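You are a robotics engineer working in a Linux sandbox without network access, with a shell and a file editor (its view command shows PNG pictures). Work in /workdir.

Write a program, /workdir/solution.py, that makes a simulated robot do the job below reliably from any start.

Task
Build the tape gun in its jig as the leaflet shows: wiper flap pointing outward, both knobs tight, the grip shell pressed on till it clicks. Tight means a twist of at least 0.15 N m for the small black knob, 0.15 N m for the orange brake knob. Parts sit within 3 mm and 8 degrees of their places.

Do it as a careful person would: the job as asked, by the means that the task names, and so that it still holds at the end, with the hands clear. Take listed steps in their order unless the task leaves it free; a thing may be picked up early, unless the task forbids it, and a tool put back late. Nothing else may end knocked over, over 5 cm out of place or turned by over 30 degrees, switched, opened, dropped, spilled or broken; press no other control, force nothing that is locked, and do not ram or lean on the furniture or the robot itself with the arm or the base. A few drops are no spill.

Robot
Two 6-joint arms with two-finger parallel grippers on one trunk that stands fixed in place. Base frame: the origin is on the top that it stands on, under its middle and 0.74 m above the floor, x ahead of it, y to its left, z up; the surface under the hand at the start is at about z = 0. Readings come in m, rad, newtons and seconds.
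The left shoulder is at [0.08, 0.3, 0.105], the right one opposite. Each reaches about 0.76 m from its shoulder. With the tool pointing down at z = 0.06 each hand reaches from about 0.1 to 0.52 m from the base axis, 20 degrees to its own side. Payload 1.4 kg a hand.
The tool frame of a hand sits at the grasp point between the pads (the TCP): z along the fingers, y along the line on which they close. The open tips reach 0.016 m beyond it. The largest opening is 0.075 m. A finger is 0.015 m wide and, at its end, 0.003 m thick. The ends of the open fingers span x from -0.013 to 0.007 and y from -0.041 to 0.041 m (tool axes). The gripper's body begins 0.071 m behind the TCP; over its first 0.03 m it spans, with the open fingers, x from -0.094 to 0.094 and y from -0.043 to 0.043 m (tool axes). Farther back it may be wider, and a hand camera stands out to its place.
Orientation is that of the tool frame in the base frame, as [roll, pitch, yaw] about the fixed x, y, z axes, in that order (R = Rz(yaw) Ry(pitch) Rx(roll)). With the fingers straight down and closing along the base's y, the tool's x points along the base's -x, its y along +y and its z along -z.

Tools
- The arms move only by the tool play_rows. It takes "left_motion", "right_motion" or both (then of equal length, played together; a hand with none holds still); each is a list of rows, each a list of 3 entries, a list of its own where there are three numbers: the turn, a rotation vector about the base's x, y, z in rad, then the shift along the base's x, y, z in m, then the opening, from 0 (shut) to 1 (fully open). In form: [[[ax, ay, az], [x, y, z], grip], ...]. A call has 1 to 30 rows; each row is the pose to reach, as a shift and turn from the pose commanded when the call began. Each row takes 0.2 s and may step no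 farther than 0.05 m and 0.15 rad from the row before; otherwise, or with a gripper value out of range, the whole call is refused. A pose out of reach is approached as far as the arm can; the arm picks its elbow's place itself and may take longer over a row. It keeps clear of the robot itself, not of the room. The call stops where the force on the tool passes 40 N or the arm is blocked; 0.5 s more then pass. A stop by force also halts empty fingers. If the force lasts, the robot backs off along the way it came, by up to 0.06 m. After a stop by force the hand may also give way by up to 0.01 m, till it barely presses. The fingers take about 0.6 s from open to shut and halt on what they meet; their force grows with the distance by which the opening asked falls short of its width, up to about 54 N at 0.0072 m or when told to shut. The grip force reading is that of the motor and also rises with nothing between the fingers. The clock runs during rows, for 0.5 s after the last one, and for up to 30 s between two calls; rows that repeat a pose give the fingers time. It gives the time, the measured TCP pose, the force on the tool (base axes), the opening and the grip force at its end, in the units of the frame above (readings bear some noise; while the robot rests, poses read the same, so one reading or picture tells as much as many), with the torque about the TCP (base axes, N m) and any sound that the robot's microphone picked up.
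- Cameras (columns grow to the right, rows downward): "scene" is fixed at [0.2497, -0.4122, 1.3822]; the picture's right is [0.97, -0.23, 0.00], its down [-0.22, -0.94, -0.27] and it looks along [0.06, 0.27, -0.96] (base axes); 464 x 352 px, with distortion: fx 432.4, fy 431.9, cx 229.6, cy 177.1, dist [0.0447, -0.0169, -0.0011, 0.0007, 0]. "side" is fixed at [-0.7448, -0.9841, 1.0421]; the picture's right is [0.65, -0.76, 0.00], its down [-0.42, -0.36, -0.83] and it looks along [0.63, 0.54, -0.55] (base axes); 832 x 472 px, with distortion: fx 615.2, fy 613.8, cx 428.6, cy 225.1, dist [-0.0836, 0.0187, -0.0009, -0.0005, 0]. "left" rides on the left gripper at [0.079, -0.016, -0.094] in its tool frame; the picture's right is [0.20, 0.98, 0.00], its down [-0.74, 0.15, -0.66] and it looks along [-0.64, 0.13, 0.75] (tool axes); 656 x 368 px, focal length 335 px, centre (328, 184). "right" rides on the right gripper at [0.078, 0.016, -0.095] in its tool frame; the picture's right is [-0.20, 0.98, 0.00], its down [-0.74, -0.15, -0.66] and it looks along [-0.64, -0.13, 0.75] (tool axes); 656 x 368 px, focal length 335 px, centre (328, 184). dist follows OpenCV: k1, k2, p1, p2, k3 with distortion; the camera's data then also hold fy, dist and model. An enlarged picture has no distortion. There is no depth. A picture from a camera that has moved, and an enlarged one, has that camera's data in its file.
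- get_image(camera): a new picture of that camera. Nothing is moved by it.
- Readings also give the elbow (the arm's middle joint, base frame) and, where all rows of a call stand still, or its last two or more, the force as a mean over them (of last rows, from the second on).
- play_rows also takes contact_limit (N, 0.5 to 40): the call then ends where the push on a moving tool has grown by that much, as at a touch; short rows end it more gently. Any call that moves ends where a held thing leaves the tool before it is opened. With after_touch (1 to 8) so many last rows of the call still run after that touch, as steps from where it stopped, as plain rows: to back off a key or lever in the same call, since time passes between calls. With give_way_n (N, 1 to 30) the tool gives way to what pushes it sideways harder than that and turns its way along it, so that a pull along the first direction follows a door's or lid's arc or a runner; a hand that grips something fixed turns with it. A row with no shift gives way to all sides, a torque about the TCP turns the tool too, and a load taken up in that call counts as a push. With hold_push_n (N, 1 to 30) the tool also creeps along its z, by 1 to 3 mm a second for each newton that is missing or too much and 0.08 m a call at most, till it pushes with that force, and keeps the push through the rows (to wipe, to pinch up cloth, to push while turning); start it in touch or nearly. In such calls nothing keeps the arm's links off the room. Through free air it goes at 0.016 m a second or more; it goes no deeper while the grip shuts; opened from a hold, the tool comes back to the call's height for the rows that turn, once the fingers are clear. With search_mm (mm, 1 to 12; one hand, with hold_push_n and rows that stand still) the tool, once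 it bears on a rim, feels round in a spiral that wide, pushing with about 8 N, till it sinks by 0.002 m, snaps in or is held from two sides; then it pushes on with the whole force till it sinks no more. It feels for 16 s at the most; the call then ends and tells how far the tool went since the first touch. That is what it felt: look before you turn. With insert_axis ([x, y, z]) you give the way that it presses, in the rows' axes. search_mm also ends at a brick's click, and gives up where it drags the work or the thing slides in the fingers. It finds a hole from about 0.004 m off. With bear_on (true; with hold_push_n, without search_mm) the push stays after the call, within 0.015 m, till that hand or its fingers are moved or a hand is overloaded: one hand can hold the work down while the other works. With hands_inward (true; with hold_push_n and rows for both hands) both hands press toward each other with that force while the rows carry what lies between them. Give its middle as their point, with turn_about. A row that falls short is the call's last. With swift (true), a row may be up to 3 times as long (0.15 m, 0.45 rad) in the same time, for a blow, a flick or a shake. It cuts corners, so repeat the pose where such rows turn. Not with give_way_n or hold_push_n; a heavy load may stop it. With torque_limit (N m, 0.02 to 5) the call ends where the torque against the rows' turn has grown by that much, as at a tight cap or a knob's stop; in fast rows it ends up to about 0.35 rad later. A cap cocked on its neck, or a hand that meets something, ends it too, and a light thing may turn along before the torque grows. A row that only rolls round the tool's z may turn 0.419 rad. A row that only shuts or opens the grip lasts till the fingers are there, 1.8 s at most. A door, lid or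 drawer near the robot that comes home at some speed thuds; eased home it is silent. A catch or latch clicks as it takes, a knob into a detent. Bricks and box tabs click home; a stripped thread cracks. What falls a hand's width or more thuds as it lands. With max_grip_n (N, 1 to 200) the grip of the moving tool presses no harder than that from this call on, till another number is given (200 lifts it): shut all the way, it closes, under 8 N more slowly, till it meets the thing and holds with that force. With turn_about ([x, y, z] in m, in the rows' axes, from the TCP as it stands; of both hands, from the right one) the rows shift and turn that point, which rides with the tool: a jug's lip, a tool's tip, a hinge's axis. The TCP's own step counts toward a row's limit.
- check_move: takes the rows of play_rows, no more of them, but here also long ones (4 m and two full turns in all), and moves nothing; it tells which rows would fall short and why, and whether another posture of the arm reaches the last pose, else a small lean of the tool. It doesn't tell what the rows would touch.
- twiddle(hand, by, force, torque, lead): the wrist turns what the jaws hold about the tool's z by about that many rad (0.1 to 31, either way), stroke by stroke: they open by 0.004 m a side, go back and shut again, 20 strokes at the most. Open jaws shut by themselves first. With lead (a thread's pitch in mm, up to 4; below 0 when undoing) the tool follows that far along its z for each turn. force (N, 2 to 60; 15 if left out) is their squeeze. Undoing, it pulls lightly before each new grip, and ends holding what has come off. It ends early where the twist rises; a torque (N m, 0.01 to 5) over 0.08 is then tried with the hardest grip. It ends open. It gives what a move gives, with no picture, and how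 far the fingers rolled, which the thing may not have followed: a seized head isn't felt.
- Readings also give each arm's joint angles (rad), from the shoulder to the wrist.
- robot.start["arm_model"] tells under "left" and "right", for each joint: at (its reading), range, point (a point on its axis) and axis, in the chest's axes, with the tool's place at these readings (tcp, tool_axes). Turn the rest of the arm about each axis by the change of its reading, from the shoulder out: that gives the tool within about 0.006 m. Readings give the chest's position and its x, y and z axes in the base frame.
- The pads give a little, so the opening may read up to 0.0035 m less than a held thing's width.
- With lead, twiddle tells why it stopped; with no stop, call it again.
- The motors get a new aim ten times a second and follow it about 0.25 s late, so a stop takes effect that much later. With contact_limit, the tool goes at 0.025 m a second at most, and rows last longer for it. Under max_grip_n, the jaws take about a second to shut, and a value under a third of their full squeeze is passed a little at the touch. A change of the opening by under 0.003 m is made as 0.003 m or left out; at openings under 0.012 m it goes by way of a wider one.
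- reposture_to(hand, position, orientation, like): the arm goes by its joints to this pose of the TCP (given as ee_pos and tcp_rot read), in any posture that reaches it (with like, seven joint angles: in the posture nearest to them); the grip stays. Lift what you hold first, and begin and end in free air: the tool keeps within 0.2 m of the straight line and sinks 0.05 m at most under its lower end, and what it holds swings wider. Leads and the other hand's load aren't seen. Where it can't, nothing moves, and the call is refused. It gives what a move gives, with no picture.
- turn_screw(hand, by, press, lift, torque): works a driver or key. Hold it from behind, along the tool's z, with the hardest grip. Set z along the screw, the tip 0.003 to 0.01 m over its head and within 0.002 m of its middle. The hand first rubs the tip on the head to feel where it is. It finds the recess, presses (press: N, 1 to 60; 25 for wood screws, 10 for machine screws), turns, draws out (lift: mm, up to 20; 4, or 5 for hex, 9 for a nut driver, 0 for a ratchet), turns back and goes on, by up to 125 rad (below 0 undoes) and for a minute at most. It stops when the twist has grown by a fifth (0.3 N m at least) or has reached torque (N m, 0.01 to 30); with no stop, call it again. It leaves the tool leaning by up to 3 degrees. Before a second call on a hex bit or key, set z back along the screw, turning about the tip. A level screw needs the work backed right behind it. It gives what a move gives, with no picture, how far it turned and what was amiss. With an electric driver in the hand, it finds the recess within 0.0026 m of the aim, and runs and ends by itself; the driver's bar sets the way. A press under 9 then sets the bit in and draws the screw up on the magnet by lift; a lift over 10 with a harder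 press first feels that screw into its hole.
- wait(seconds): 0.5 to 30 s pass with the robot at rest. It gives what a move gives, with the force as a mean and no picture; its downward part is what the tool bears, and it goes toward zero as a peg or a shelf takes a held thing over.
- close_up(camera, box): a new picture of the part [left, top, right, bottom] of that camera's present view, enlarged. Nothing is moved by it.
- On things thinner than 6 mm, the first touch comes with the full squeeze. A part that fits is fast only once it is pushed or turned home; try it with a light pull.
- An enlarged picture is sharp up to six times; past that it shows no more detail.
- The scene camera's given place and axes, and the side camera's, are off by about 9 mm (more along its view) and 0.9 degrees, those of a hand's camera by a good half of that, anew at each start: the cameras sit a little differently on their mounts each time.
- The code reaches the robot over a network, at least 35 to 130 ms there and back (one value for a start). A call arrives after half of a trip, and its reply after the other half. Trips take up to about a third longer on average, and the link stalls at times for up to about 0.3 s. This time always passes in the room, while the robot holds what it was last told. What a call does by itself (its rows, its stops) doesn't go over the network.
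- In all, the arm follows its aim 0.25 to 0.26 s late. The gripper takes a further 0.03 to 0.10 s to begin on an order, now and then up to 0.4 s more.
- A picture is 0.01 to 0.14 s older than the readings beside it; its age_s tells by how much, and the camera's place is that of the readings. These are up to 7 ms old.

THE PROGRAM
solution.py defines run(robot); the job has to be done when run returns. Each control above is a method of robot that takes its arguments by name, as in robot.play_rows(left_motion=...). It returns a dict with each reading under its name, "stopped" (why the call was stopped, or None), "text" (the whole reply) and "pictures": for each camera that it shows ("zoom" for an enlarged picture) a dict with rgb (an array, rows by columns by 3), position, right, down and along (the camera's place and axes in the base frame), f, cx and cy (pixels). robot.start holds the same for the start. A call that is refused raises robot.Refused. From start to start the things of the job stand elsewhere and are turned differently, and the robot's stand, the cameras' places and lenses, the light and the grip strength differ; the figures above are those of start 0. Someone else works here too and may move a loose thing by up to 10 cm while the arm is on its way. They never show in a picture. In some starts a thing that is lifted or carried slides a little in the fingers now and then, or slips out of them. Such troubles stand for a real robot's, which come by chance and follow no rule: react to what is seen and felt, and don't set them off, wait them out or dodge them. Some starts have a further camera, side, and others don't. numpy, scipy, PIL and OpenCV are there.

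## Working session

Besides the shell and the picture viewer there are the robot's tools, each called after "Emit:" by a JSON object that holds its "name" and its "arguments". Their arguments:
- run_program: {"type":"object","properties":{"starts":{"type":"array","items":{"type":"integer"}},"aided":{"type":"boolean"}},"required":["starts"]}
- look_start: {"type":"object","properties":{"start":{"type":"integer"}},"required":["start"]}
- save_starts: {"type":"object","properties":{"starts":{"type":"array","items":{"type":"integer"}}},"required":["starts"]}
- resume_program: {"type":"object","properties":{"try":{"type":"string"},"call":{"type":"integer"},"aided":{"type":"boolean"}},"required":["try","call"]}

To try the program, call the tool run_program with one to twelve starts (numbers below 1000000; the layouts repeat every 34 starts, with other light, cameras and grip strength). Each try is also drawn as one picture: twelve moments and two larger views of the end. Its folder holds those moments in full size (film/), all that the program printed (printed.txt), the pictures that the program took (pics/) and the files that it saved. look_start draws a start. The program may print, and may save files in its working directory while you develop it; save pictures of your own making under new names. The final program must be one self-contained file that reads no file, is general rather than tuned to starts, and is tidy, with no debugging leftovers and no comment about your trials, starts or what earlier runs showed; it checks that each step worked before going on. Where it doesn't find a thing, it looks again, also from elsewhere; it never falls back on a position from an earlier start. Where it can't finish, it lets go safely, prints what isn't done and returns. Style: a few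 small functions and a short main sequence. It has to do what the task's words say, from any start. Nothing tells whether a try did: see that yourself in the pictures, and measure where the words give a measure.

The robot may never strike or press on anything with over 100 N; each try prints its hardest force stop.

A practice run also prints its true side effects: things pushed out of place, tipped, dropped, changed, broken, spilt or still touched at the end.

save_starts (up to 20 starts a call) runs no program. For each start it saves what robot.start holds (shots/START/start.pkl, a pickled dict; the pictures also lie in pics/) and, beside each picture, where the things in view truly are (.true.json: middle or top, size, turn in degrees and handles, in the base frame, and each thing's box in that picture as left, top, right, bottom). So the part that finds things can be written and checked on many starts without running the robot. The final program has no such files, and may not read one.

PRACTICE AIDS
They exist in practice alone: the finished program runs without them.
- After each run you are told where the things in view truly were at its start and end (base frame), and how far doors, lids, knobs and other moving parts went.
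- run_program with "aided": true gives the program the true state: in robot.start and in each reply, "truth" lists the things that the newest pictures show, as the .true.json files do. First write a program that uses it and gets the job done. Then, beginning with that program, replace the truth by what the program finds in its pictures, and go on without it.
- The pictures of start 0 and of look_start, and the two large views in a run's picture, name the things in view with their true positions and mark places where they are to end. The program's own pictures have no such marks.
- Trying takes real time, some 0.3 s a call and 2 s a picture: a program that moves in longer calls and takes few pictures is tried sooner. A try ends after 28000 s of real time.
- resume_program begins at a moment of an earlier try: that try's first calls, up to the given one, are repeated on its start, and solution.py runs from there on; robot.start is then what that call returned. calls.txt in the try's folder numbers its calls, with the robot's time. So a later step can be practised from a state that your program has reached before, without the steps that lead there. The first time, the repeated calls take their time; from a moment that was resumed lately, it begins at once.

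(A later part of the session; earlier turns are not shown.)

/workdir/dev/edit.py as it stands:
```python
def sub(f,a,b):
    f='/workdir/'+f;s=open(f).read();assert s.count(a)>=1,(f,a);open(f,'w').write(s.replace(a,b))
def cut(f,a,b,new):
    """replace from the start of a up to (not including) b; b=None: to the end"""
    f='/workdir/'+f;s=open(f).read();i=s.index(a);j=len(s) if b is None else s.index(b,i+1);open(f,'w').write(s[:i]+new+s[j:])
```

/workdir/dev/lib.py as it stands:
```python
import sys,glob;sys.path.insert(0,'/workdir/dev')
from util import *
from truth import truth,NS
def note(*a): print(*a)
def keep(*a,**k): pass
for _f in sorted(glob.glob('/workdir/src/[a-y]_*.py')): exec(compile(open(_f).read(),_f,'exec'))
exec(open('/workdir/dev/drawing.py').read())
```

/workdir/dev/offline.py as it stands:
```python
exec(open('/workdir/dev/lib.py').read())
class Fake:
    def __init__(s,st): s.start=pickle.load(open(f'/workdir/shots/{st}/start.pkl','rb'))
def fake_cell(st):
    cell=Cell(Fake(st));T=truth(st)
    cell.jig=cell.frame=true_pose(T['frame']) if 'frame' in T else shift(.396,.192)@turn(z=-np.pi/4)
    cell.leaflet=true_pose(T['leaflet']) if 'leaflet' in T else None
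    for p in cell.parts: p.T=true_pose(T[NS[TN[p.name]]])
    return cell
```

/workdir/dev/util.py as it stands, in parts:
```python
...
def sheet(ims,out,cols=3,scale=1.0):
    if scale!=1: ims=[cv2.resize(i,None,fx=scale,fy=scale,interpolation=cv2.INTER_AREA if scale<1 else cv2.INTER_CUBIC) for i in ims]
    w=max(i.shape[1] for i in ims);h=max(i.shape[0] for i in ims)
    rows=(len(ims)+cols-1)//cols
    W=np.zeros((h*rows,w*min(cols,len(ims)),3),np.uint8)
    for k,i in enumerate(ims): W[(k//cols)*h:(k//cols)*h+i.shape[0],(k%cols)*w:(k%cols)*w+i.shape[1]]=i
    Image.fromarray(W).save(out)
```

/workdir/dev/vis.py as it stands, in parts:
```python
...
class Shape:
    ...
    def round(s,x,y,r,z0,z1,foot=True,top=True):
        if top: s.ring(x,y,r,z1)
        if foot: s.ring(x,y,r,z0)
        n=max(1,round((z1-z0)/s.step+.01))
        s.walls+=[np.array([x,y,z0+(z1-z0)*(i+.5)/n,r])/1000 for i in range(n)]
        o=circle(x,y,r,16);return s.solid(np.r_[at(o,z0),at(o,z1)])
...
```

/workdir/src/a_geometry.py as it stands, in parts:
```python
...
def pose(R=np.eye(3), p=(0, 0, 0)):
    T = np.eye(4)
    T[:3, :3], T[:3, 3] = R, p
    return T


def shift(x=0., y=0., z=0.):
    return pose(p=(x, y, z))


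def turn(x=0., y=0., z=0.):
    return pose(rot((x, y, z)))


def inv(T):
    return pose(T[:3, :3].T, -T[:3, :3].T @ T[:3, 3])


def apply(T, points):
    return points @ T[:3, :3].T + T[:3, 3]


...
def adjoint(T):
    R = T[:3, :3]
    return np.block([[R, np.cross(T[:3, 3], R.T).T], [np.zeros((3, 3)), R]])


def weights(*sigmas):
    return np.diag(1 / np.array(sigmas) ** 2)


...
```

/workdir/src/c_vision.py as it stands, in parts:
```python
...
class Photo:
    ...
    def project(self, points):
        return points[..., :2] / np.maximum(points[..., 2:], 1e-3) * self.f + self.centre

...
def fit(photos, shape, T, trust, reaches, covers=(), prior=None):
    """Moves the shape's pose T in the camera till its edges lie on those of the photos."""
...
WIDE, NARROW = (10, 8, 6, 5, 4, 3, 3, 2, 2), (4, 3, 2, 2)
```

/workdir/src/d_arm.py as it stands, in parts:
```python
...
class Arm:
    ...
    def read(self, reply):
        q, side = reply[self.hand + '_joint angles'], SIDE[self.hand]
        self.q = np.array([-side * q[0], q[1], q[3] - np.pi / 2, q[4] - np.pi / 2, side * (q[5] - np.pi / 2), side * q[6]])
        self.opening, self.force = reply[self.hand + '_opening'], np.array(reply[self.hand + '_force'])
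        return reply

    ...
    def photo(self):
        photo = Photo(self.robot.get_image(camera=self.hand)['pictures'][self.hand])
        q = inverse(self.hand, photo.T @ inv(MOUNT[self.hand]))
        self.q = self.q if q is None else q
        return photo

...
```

Emit:
{"name": "run_program", "arguments": {"starts": [46,37], "aided": true}}

```text
start 46: the program ran to its end; ended at 14 s after 13 calls; force stops 0; side effects: none; picture: runs/024_start46/film.png
truly, at the start (base frame, m): pressure roller middle [0.676, 0.471, 0.025], turned 75.0 degrees; guide roller middle [0.737, 0.449, 0.025], turned 113.0 degrees; tape wiper middle [0.454, 0.521, 0.025], turned -52.0 degrees; roller cover middle [0.603, 0.302, 0.02], turned -135.0 degrees; tape hub middle [0.155, -0.053, 0.026], turned 155.0 degrees; small tape roll middle [0.196, 0.087, 0.024], turned 139.0 degrees; retaining disc middle [0.243, -0.157, 0.007], turned -43.0 degrees; small black knob middle [0.237, 0.298, 0.008], turned 34.0 degrees; orange brake knob middle [0.305, 0.062, 0.008], turned 103.0 degrees; grip shell middle [0.231, 0.218, 0.008], turned -46.0 degrees; tape gun leaflet middle [0.609, 0.037, 0.133], turned -128.0 degrees
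truly, at the end (base frame, m): pressure roller middle [0.676, 0.471, 0.025], turned 75.0 degrees; guide roller middle [0.737, 0.449, 0.025], turned 113.0 degrees; tape wiper middle [0.454, 0.521, 0.025], turned -52.0 degrees; roller cover middle [0.603, 0.302, 0.02], turned -135.0 degrees; tape hub middle [0.155, -0.053, 0.026], turned 155.0 degrees; small tape roll middle [0.196, 0.087, 0.024], turned 139.0 degrees; retaining disc middle [0.243, -0.157, 0.007], turned -43.0 degrees; small black knob middle [0.237, 0.298, 0.008], turned 34.0 degrees; orange brake knob middle [0.305, 0.062, 0.008], turned 103.0 degrees; grip shell middle [0.231, 0.218, 0.008], turned -46.0 degrees
(354, 464, 3) 1100.6 11

start 37: the program ran to its end; ended at 13 s after 13 calls; force stops 0; side effects: none; picture: runs/024_start37/film.png
truly, at the start (base frame, m): pressure roller middle [0.359, 0.151, 0.025], turned -91.0 degrees; guide roller middle [0.494, 0.045, 0.025], turned -72.0 degrees; tape wiper middle [0.401, 0.101, 0.025], turned 156.0 degrees; roller cover middle [0.381, -0.012, 0.019], turned -94.0 degrees; tape hub middle [0.515, -0.21, 0.026], turned 49.0 degrees; small tape roll middle [0.462, -0.49, 0.024], turned -26.0 degrees; retaining disc middle [0.271, -0.481, 0.007], turned -140.0 degrees; small black knob middle [0.473, -0.125, 0.008], turned -120.0 degrees; orange brake knob middle [0.349, -0.385, 0.008], turned 39.0 degrees; grip shell middle [0.14, -0.403, 0.008], turned 175.0 degrees; tape gun frame middle [0.344, -0.234, 0.053], turned 0.0 degrees
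truly, at the end (base frame, m): pressure roller middle [0.359, 0.151, 0.025], turned -91.0 degrees; guide roller middle [0.494, 0.045, 0.025], turned -72.0 degrees; tape wiper middle [0.401, 0.101, 0.025], turned 156.0 degrees; roller cover middle [0.381, -0.012, 0.019], turned -94.0 degrees; tape hub middle [0.515, -0.21, 0.026], turned 49.0 degrees; small tape roll middle [0.462, -0.49, 0.024], turned -26.0 degrees; retaining disc middle [0.271, -0.481, 0.007], turned -140.0 degrees; small black knob middle [0.473, -0.125, 0.008], turned -120.0 degrees; orange brake knob middle [0.349, -0.385, 0.008], turned 39.0 degrees; grip shell middle [0.14, -0.403, 0.008], turned 175.0 degrees; tape gun frame middle [0.344, -0.234, 0.053], turned 0.0 degrees
(354, 464, 3) 1121.0 11
```

```bash
cd /workdir; cat > src/f_finding.py <<'EOF'
# ---------------------------------------------------------------- finding things

def top_view(pictures):
    """One photo that looks straight down from the camera of these pictures, at a millimetre to the pixel."""
    x, y, z = pictures[0]['position']
    view = dict(position=(x, y, z), right=(0, -1, 0), down=(-1, 0, 0), along=(0, 0, -1), f=z * 1000,
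                cx=(.8 - y) * 1000, cy=(.95 - x) * 1000, rgb=np.zeros((1100, 1600, 3), np.uint8))
    lens = lambda p: np.array([[p['f'], 0, p['cx'] - .5], [0, p['f'], p['cy'] - .5], [0, 0, 1]]) @ [p['right'], p['down'], p['along']]
    for picture in pictures:
        cv2.warpPerspective(picture['rgb'], lens(view) @ np.linalg.inv(lens(picture)), (1600, 1100), view['rgb'],
                            cv2.INTER_LINEAR, cv2.BORDER_TRANSPARENT)
    return Photo(view)


EOF
cat >> dev/offline.py <<'EOF'
def load_scene(run):
    d=pickle.load(open(run+'/scene.pkl','rb'))
    for p in d['tiles']: p['rgb']=cv2.imdecode(p['png'],1)
    return top_view(d['tiles']),d['q']
def shot_scene(st):
    c=fake_cell(st);p=dict(c.robot.start['pictures']['scene'])
    K=np.array([[p['f'],0,p['cx']-.5],[0,p['fy'],p['cy']-.5],[0,0,1]]);K2=K.copy();K2[1,1]=p['f']
    p['rgb']=cv2.undistort(p['rgb'],K,np.array(p['dist']),None,K2)
    return top_view([p]),[a.q for a in c.arms]
EOF
python3 - <<'EOF'
exec(open('/workdir/dev/offline.py').read())
sheet([load_scene('runs/024_start46')[0].rgb,load_scene('runs/024_start37')[0].rgb],'view/a.png',1,.85)
EOF
```

```text
(no output)
```

View /workdir/view/a.png

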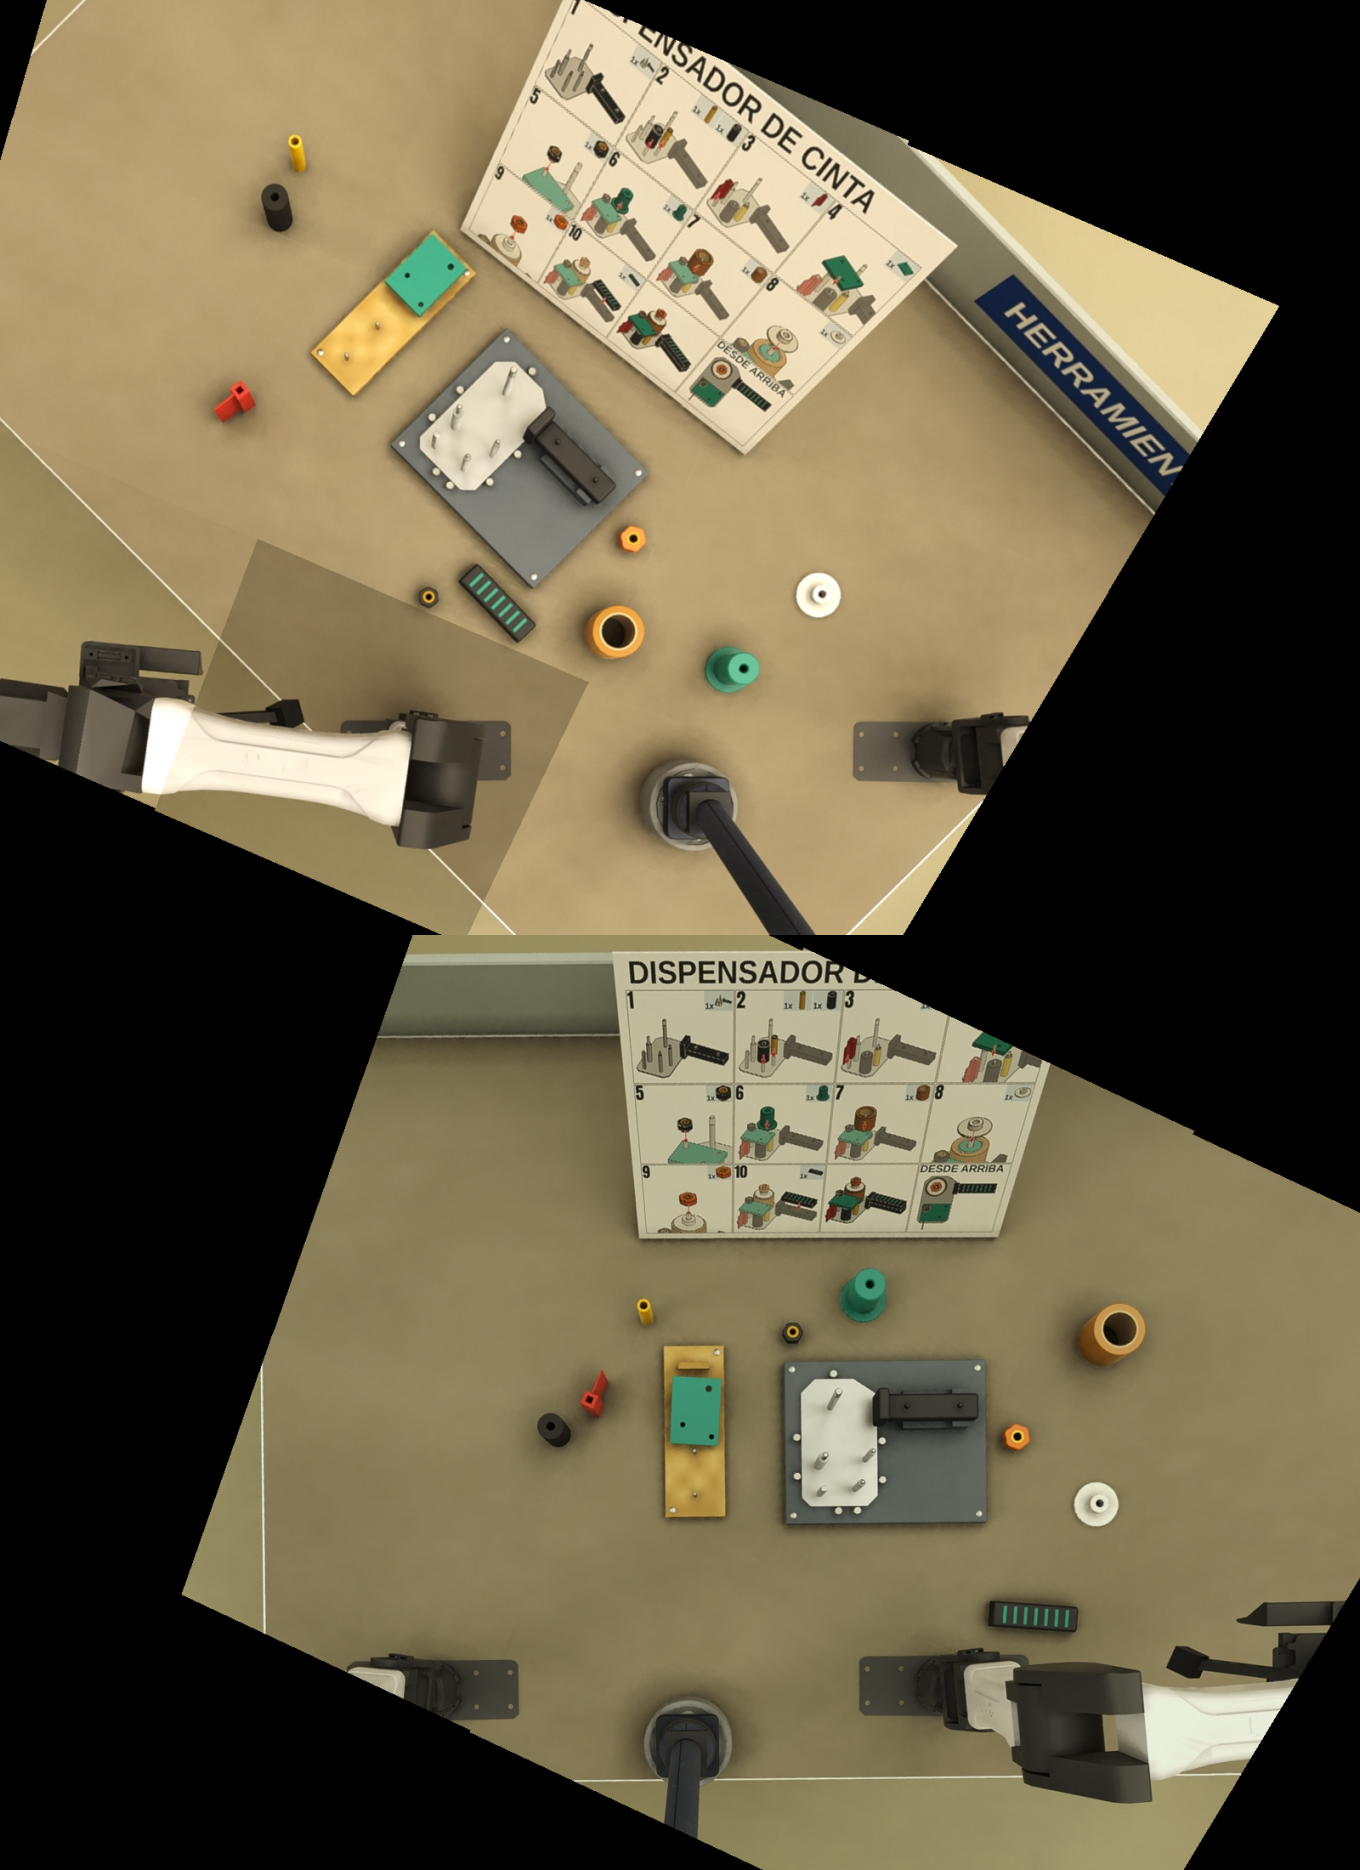

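```bash
cd /workdir; python3 - <<'EOF'
exec(open('/workdir/dev/offline.py').read())
from collections import defaultdict
def feat(rgb,table):
    g=np.log((rgb+12.)/(table+12.));return np.stack([g[...,0]-g[...,1],g[...,1]-g[...,2],g[...,1]],-1)
pts={46:{'yellow top':(296,140),'yellow side':(298,160),'wood':(360,340),'wood2':(395,315),'roll top':(640,632),'roll side':(592,645),'oknob':(624,538),'red top':(245,385),'red side':(225,408),'green':(420,275),'hub side':(720,668),'disc':(805,595),'plate':(490,400),'base':(520,540),'handle':(575,462),'proller':(278,215),'leaflet':(900,262),'foot':(875,750),'shadow':(730,695),'wall':(950,300),'core':(602,632)},
37:{'yellow top':(640,365),'yellow side':(647,383),'wood':(700,540),'wood2':(680,550),'roll top':(1140,393),'roll side':(1090,415),'oknob':(1026,501),'red top':(585,465),'red side':(600,450),'green':(695,475),'hub side':(862,372),'disc':(1083,568),'plate':(850,490),'base':(930,540),'handle':(935,470),'proller':(556,502),'leaflet':(700,285),'foot':(495,750),'shadow':(862,389),'wall':(500,70)}}
for st,P in pts.items():
    ph=load_scene(f'runs/024_start{st}')[0];im=ph.rgb;table=np.median(im[300:800,400:1200].reshape(-1,3),0);print(st,table)
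    for k,(u,v) in P.items():
        c=im[int(v/.85),int(u/.85)];print('  %-12s'%k,c,feat(c,table).round(2))
EOF
```

```text
46 [176. 153. 110.]
  yellow top   [102  56   0] [ 0.39  1.43 -0.89]
  yellow side  [182 128   8] [ 0.2   1.64 -0.16]
  wood         [250 202 103] [0.07 0.32 0.26]
  wood2        [243 199 104] [0.06 0.3  0.25]
  roll top     [245 174  76] [0.19 0.45 0.12]
  roll side    [140  92  43] [ 0.25  0.34 -0.46]
  oknob        [255 176  83] [0.22 0.38 0.13]
  red top      [189 120  84] [ 0.29  0.02 -0.22]
  red side     [199  50  31] [ 1.09  0.06 -0.98]
  green        [ 77 184 143] [-0.92 -0.07  0.17]
  hub side     [36 78 52] [-0.76  0.04 -0.61]
  disc         [250 237 205] [-0.08 -0.16  0.41]
  plate        [231 219 193] [-0.08 -0.18  0.34]
  base         [132 132 122] [-0.13 -0.23 -0.14]
  handle       [83 77 66] [-0.07 -0.17 -0.62]
  proller      [37 32 24] [-0.02 -0.1  -1.32]
  leaflet      [214 211 186] [-0.12 -0.18  0.3 ]
  foot         [96 88 74] [-0.05 -0.15 -0.5 ]
  shadow       [148 130  92] [-0.01  0.01 -0.15]
  wall         [69 65 49] [-0.08 -0.07 -0.76]
  core         [104  88  50] [ 0.02  0.18 -0.5 ]
37 [136. 124.  87.]
  yellow top   [163 137  51] [0.08 0.54 0.09]
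  yellow side  [138 101  15] [ 0.2   1.11 -0.19]
  wood         [194 164  81] [0.07 0.32 0.26]
  wood2        [187 153  70] [0.1  0.38 0.19]
  roll top     [195 149  77] [0.17 0.28 0.17]
  roll side    [100  59  17] [ 0.37  0.58 -0.65]
  oknob        [225 134  53] [0.4  0.49 0.07]
  red top      [162  49  36] [ 0.96 -0.08 -0.8 ]
  red side     [139  45  29] [ 0.89  0.01 -0.87]
  green        [ 60 145 112] [-0.86 -0.08  0.14]
  hub side     [26 72 50] [-0.88 -0.01 -0.48]
  disc         [199 196 168] [-0.07 -0.17  0.42]
  plate        [207 206 185] [-0.08 -0.22  0.47]
  base         [ 95 100  91] [-0.13 -0.23 -0.19]
  handle       [61 59 51] [-0.06 -0.2  -0.65]
  proller      [48 46 38] [-0.05 -0.17 -0.85]
  leaflet      [183 175 140] [-0.04 -0.11  0.32]
  foot         [62 60 50] [-0.06 -0.17 -0.64]
  shadow       [108 102  72] [-0.03 -0.01 -0.18]
  wall         [104 103  81] [-0.08 -0.11 -0.17]
```

```bash
cd /workdir; cat > src/f_finding.py <<'EOF'
# ---------------------------------------------------------------- finding things by colour

# Shades as log(red / green), log(green / blue) and log(green), each less that of the table.
SHADES = [('table', 0, 0, 0), ('table', 0, 0, -.35), ('wood', .07, .32, .25), ('wood', .07, .28, -.05),
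          ('yellow', .12, .9, .2), ('yellow', .2, 1.2, -.3), ('orange', .22, .45, .1), ('orange', .28, .42, -.5),
          ('orange', .45, .6, -.1), ('orange', .6, .7, -.6), ('red', .9, 0, -.6), ('red', .7, 0, -1),
          ('green', -.75, -.05, .1), ('green', -.65, 0, -.6), ('white', -.08, -.18, .4), ('grey', -.13, -.23, -.15),
          ('black', -.05, -.15, -.7), ('black', -.02, -.08, -1.2)]
CODE = {None: 0, **{name: k + 1 for k, name in enumerate(dict.fromkeys(s[0] for s in SHADES))}}


def top_view(pictures):
    """One photo that looks straight down from the camera of these pictures, at a millimetre to the pixel.

    The later pictures are enlarged parts of the first, and are brought to its brightness."""
    x, y, z = pictures[0]['position']
    view = dict(position=(x, y, z), right=(0, -1, 0), down=(-1, 0, 0), along=(0, 0, -1), f=z * 1000,
                cx=(.8 - y) * 1000, cy=(.95 - x) * 1000)
    lens = lambda p: np.array([[p['f'], 0, p['cx'] - .5], [0, p['f'], p['cy'] - .5], [0, 0, 1]]) @ [p['right'], p['down'], p['along']]
    warp = lambda p, image: cv2.warpPerspective(image, lens(view) @ np.linalg.inv(lens(p)), (1600, 1100))
    whole = warp(pictures[0], np.maximum(pictures[0]['rgb'], 1))
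    view['rgb'] = whole.copy()
    for picture in pictures[1:]:
        tile, inside = warp(picture, picture['rgb']), warp(picture, np.full(picture['rgb'].shape[:2], 255, np.uint8)) == 255
        if inside.any():
            gain = np.median((whole[inside][::7] + 1.) / (tile[inside][::7] + 1.), axis=0)
            view['rgb'][inside] = np.clip(tile[inside] * gain, 1, 255)
    return Photo(view)


def colour_codes(rgb):
    """The code of each pixel's colour; 0 outside the picture."""
    tones = np.log(rgb + np.float32(12)) @ np.float32([[1, 0, 0], [-1, 1, .4], [0, -1, 0]])[:, [0, 1, 2]] if False else None
    r, g, b = np.log(rgb + np.float32(12)).transpose(2, 0, 1)
    tones = np.dstack([r - g, g - b, .4 * g])
    tan = (abs(tones[..., 0] - .12) < .15) & (abs(tones[..., 1] - .35) < .2)
    tones -= np.median(tones[tan][::5], axis=0) if tan.any() else 0
    shades = np.float32([s[1:] for s in SHADES]) * np.float32([1, 1, .4])
    nearest = np.array([(row @ shades.T - (shades ** 2).sum(1) / 2).argmax(1) for row in tones])
    return np.uint8([CODE[s[0]] for s in SHADES])[nearest] * rgb.any(2)


def sketch(photo, shape, T, colour, border):
    """The colour codes that a shape at T would show, and the corner of this sketch in the photo."""
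    T = inv(photo.T) @ T
    faces = [(corners, colour) for corners in shape.solids]
    faces += [(corners, own) for corners, own in shape.patches if inv(T)[2, 3] > corners[0, 2]]
    faces = [(np.clip(photo.project(apply(T, corners)), -500, photo.size + 500), own) for corners, own in faces]
    corner = np.min([uv.min(0) for uv, _ in faces], axis=0).astype(int) - border
    size = np.max([uv.max(0) for uv, _ in faces], axis=0).astype(int) + border + 1 - corner
    codes = np.zeros(size[::-1], np.uint8)
    for uv, own in faces:
        cv2.fillConvexPoly(codes, cv2.convexHull(np.int32((uv - corner) * 16)), CODE[own] or 255, shift=4)
    return codes, corner


def window(image, corner, size):
    return cv2.warpAffine(image, np.float32([[1, 0, -corner[0]], [0, 1, -corner[1]]]), tuple(map(int, size)), flags=cv2.INTER_NEAREST)


def blank(photo, codes, shape, T, colours, margin):
    """Takes out of the codes what a known shape explains."""
    drawn, corner = sketch(photo, shape, T, 'black', margin)
    mask = window(cv2.dilate(drawn, np.ones((2 * margin + 1,) * 2, np.uint8)), -corner, photo.size) > 0
    codes[mask & np.isin(codes, [CODE[c] for c in colours])] = 0


def likeness(photo, codes, shape, T, colour, span):
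    """How well the colours fit the shape within span pixels of T, and where they fit best."""
    drawn, corner = sketch(photo, shape, T, colour, 6)
    seen = window(codes, corner - span, np.array(drawn.shape[::-1]) + 2 * span)
    grown = [cv2.dilate(np.uint8(drawn > 0), np.ones((k, k), np.uint8)) for k in (3, 11)]
    around = grown[1] - grown[0]
    areas = {code: (drawn == code).sum() for code in np.unique(drawn) if 0 < code < 255}
    score = 0
    for code, area in areas.items():
        pattern = (drawn == code) / np.sqrt(area) / np.sqrt(list(areas.values())).sum()
        pattern = pattern - (code == CODE[colour]) * around / around.sum()
        score = score + cv2.matchTemplate(np.float32(seen == code), np.float32(pattern), cv2.TM_CCORR)
    v, u = np.array(np.unravel_index(score.argmax(), score.shape)) - span
    scale = 1 - apply(T, np.vstack(shape.solids))[:, 2].mean() / photo.T[2, 3]
    return score.max(), shift(-v * scale / 1000, -u * scale / 1000) @ T


def best_match(photo, codes, shape, colour, lies, floor=lambda p: 0.):
    """The score and the pose of the best likeness over all blobs of this colour; lies are the poses to try."""
    blobs = cv2.morphologyEx(np.uint8(codes == CODE[colour]), cv2.MORPH_OPEN, np.ones((2, 2), np.uint8))
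    _, _, stats, middles = cv2.connectedComponentsWithStats(cv2.dilate(blobs, np.ones((5, 5), np.uint8)))
    corners = np.vstack(shape.solids)
    reach = np.ptp(corners, axis=0).max() * 1000
    best = 0., None
    for (_, _, width, height, area), uv in zip(stats[1:], middles[1:]):
        if not reach ** 2 / 16 < area < reach ** 2 * 6:
            continue
        ray = photo.T[:3, :3] @ np.r_[(uv - photo.centre) / photo.f, 1]
        level = lambda z: photo.T[:3, 3] + ray * (photo.T[2, 3] - z)
        for lie in lies:
            middle = apply(lie, corners.min(0) + np.ptp(corners, axis=0) / 2)
            z = floor(level(middle[2]))
            T = shift(*level(middle[2] + z) - middle) @ lie
            best = max(best, likeness(photo, codes, shape, T, colour, int(.35 * max(width, height, reach))), key=lambda m: m[0])
    return best


def refined(photo, shape, T):
    """The pose of a resting shape, moved along the table till its edges fit."""
    move = adjoint(pose(T[:3, :3]))
    trust = move.T @ weights(.01, .01, 1e-5, 1e-4, 1e-4, .2) @ move
    return photo.T @ fit([photo], shape, inv(photo.T) @ T, trust, WIDE[3:]).T


def spun(lies, count, whole=2 * np.pi):
    return [turn(z=whole * k / count) @ lie for lie in lies for k in range(count)]


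EOF
python3 - <<'EOF'
import sys;sys.path.insert(0,'dev')
from edit import *
sub('src/f_finding.py',"""    tones = np.log(rgb + np.float32(12)) @ np.float32([[1, 0, 0], [-1, 1, .4], [0, -1, 0]])[:, [0, 1, 2]] if False else None
""","")
exec(open('/workdir/dev/offline.py').read())
PAL=np.uint8([[40,40,90],[150,135,100],[255,200,150],[255,255,0],[255,120,0],[255,0,0],[0,200,120],[255,255,255],[120,120,160],[0,0,0]])
print(CODE)
ims=[PAL[colour_codes(p.rgb)][100:1050,150:1450] for p in [load_scene('runs/024_start46')[0],load_scene('runs/024_start37')[0]]+[shot_scene(s)[0] for s in (3,6,20,33)]]
sheet(ims,'view/a.png',2,.65)
EOF
```

```text
{None: 0, 'table': 1, 'wood': 2, 'yellow': 3, 'orange': 4, 'red': 5, 'green': 6, 'white': 7, 'grey': 8, 'black': 9}
```

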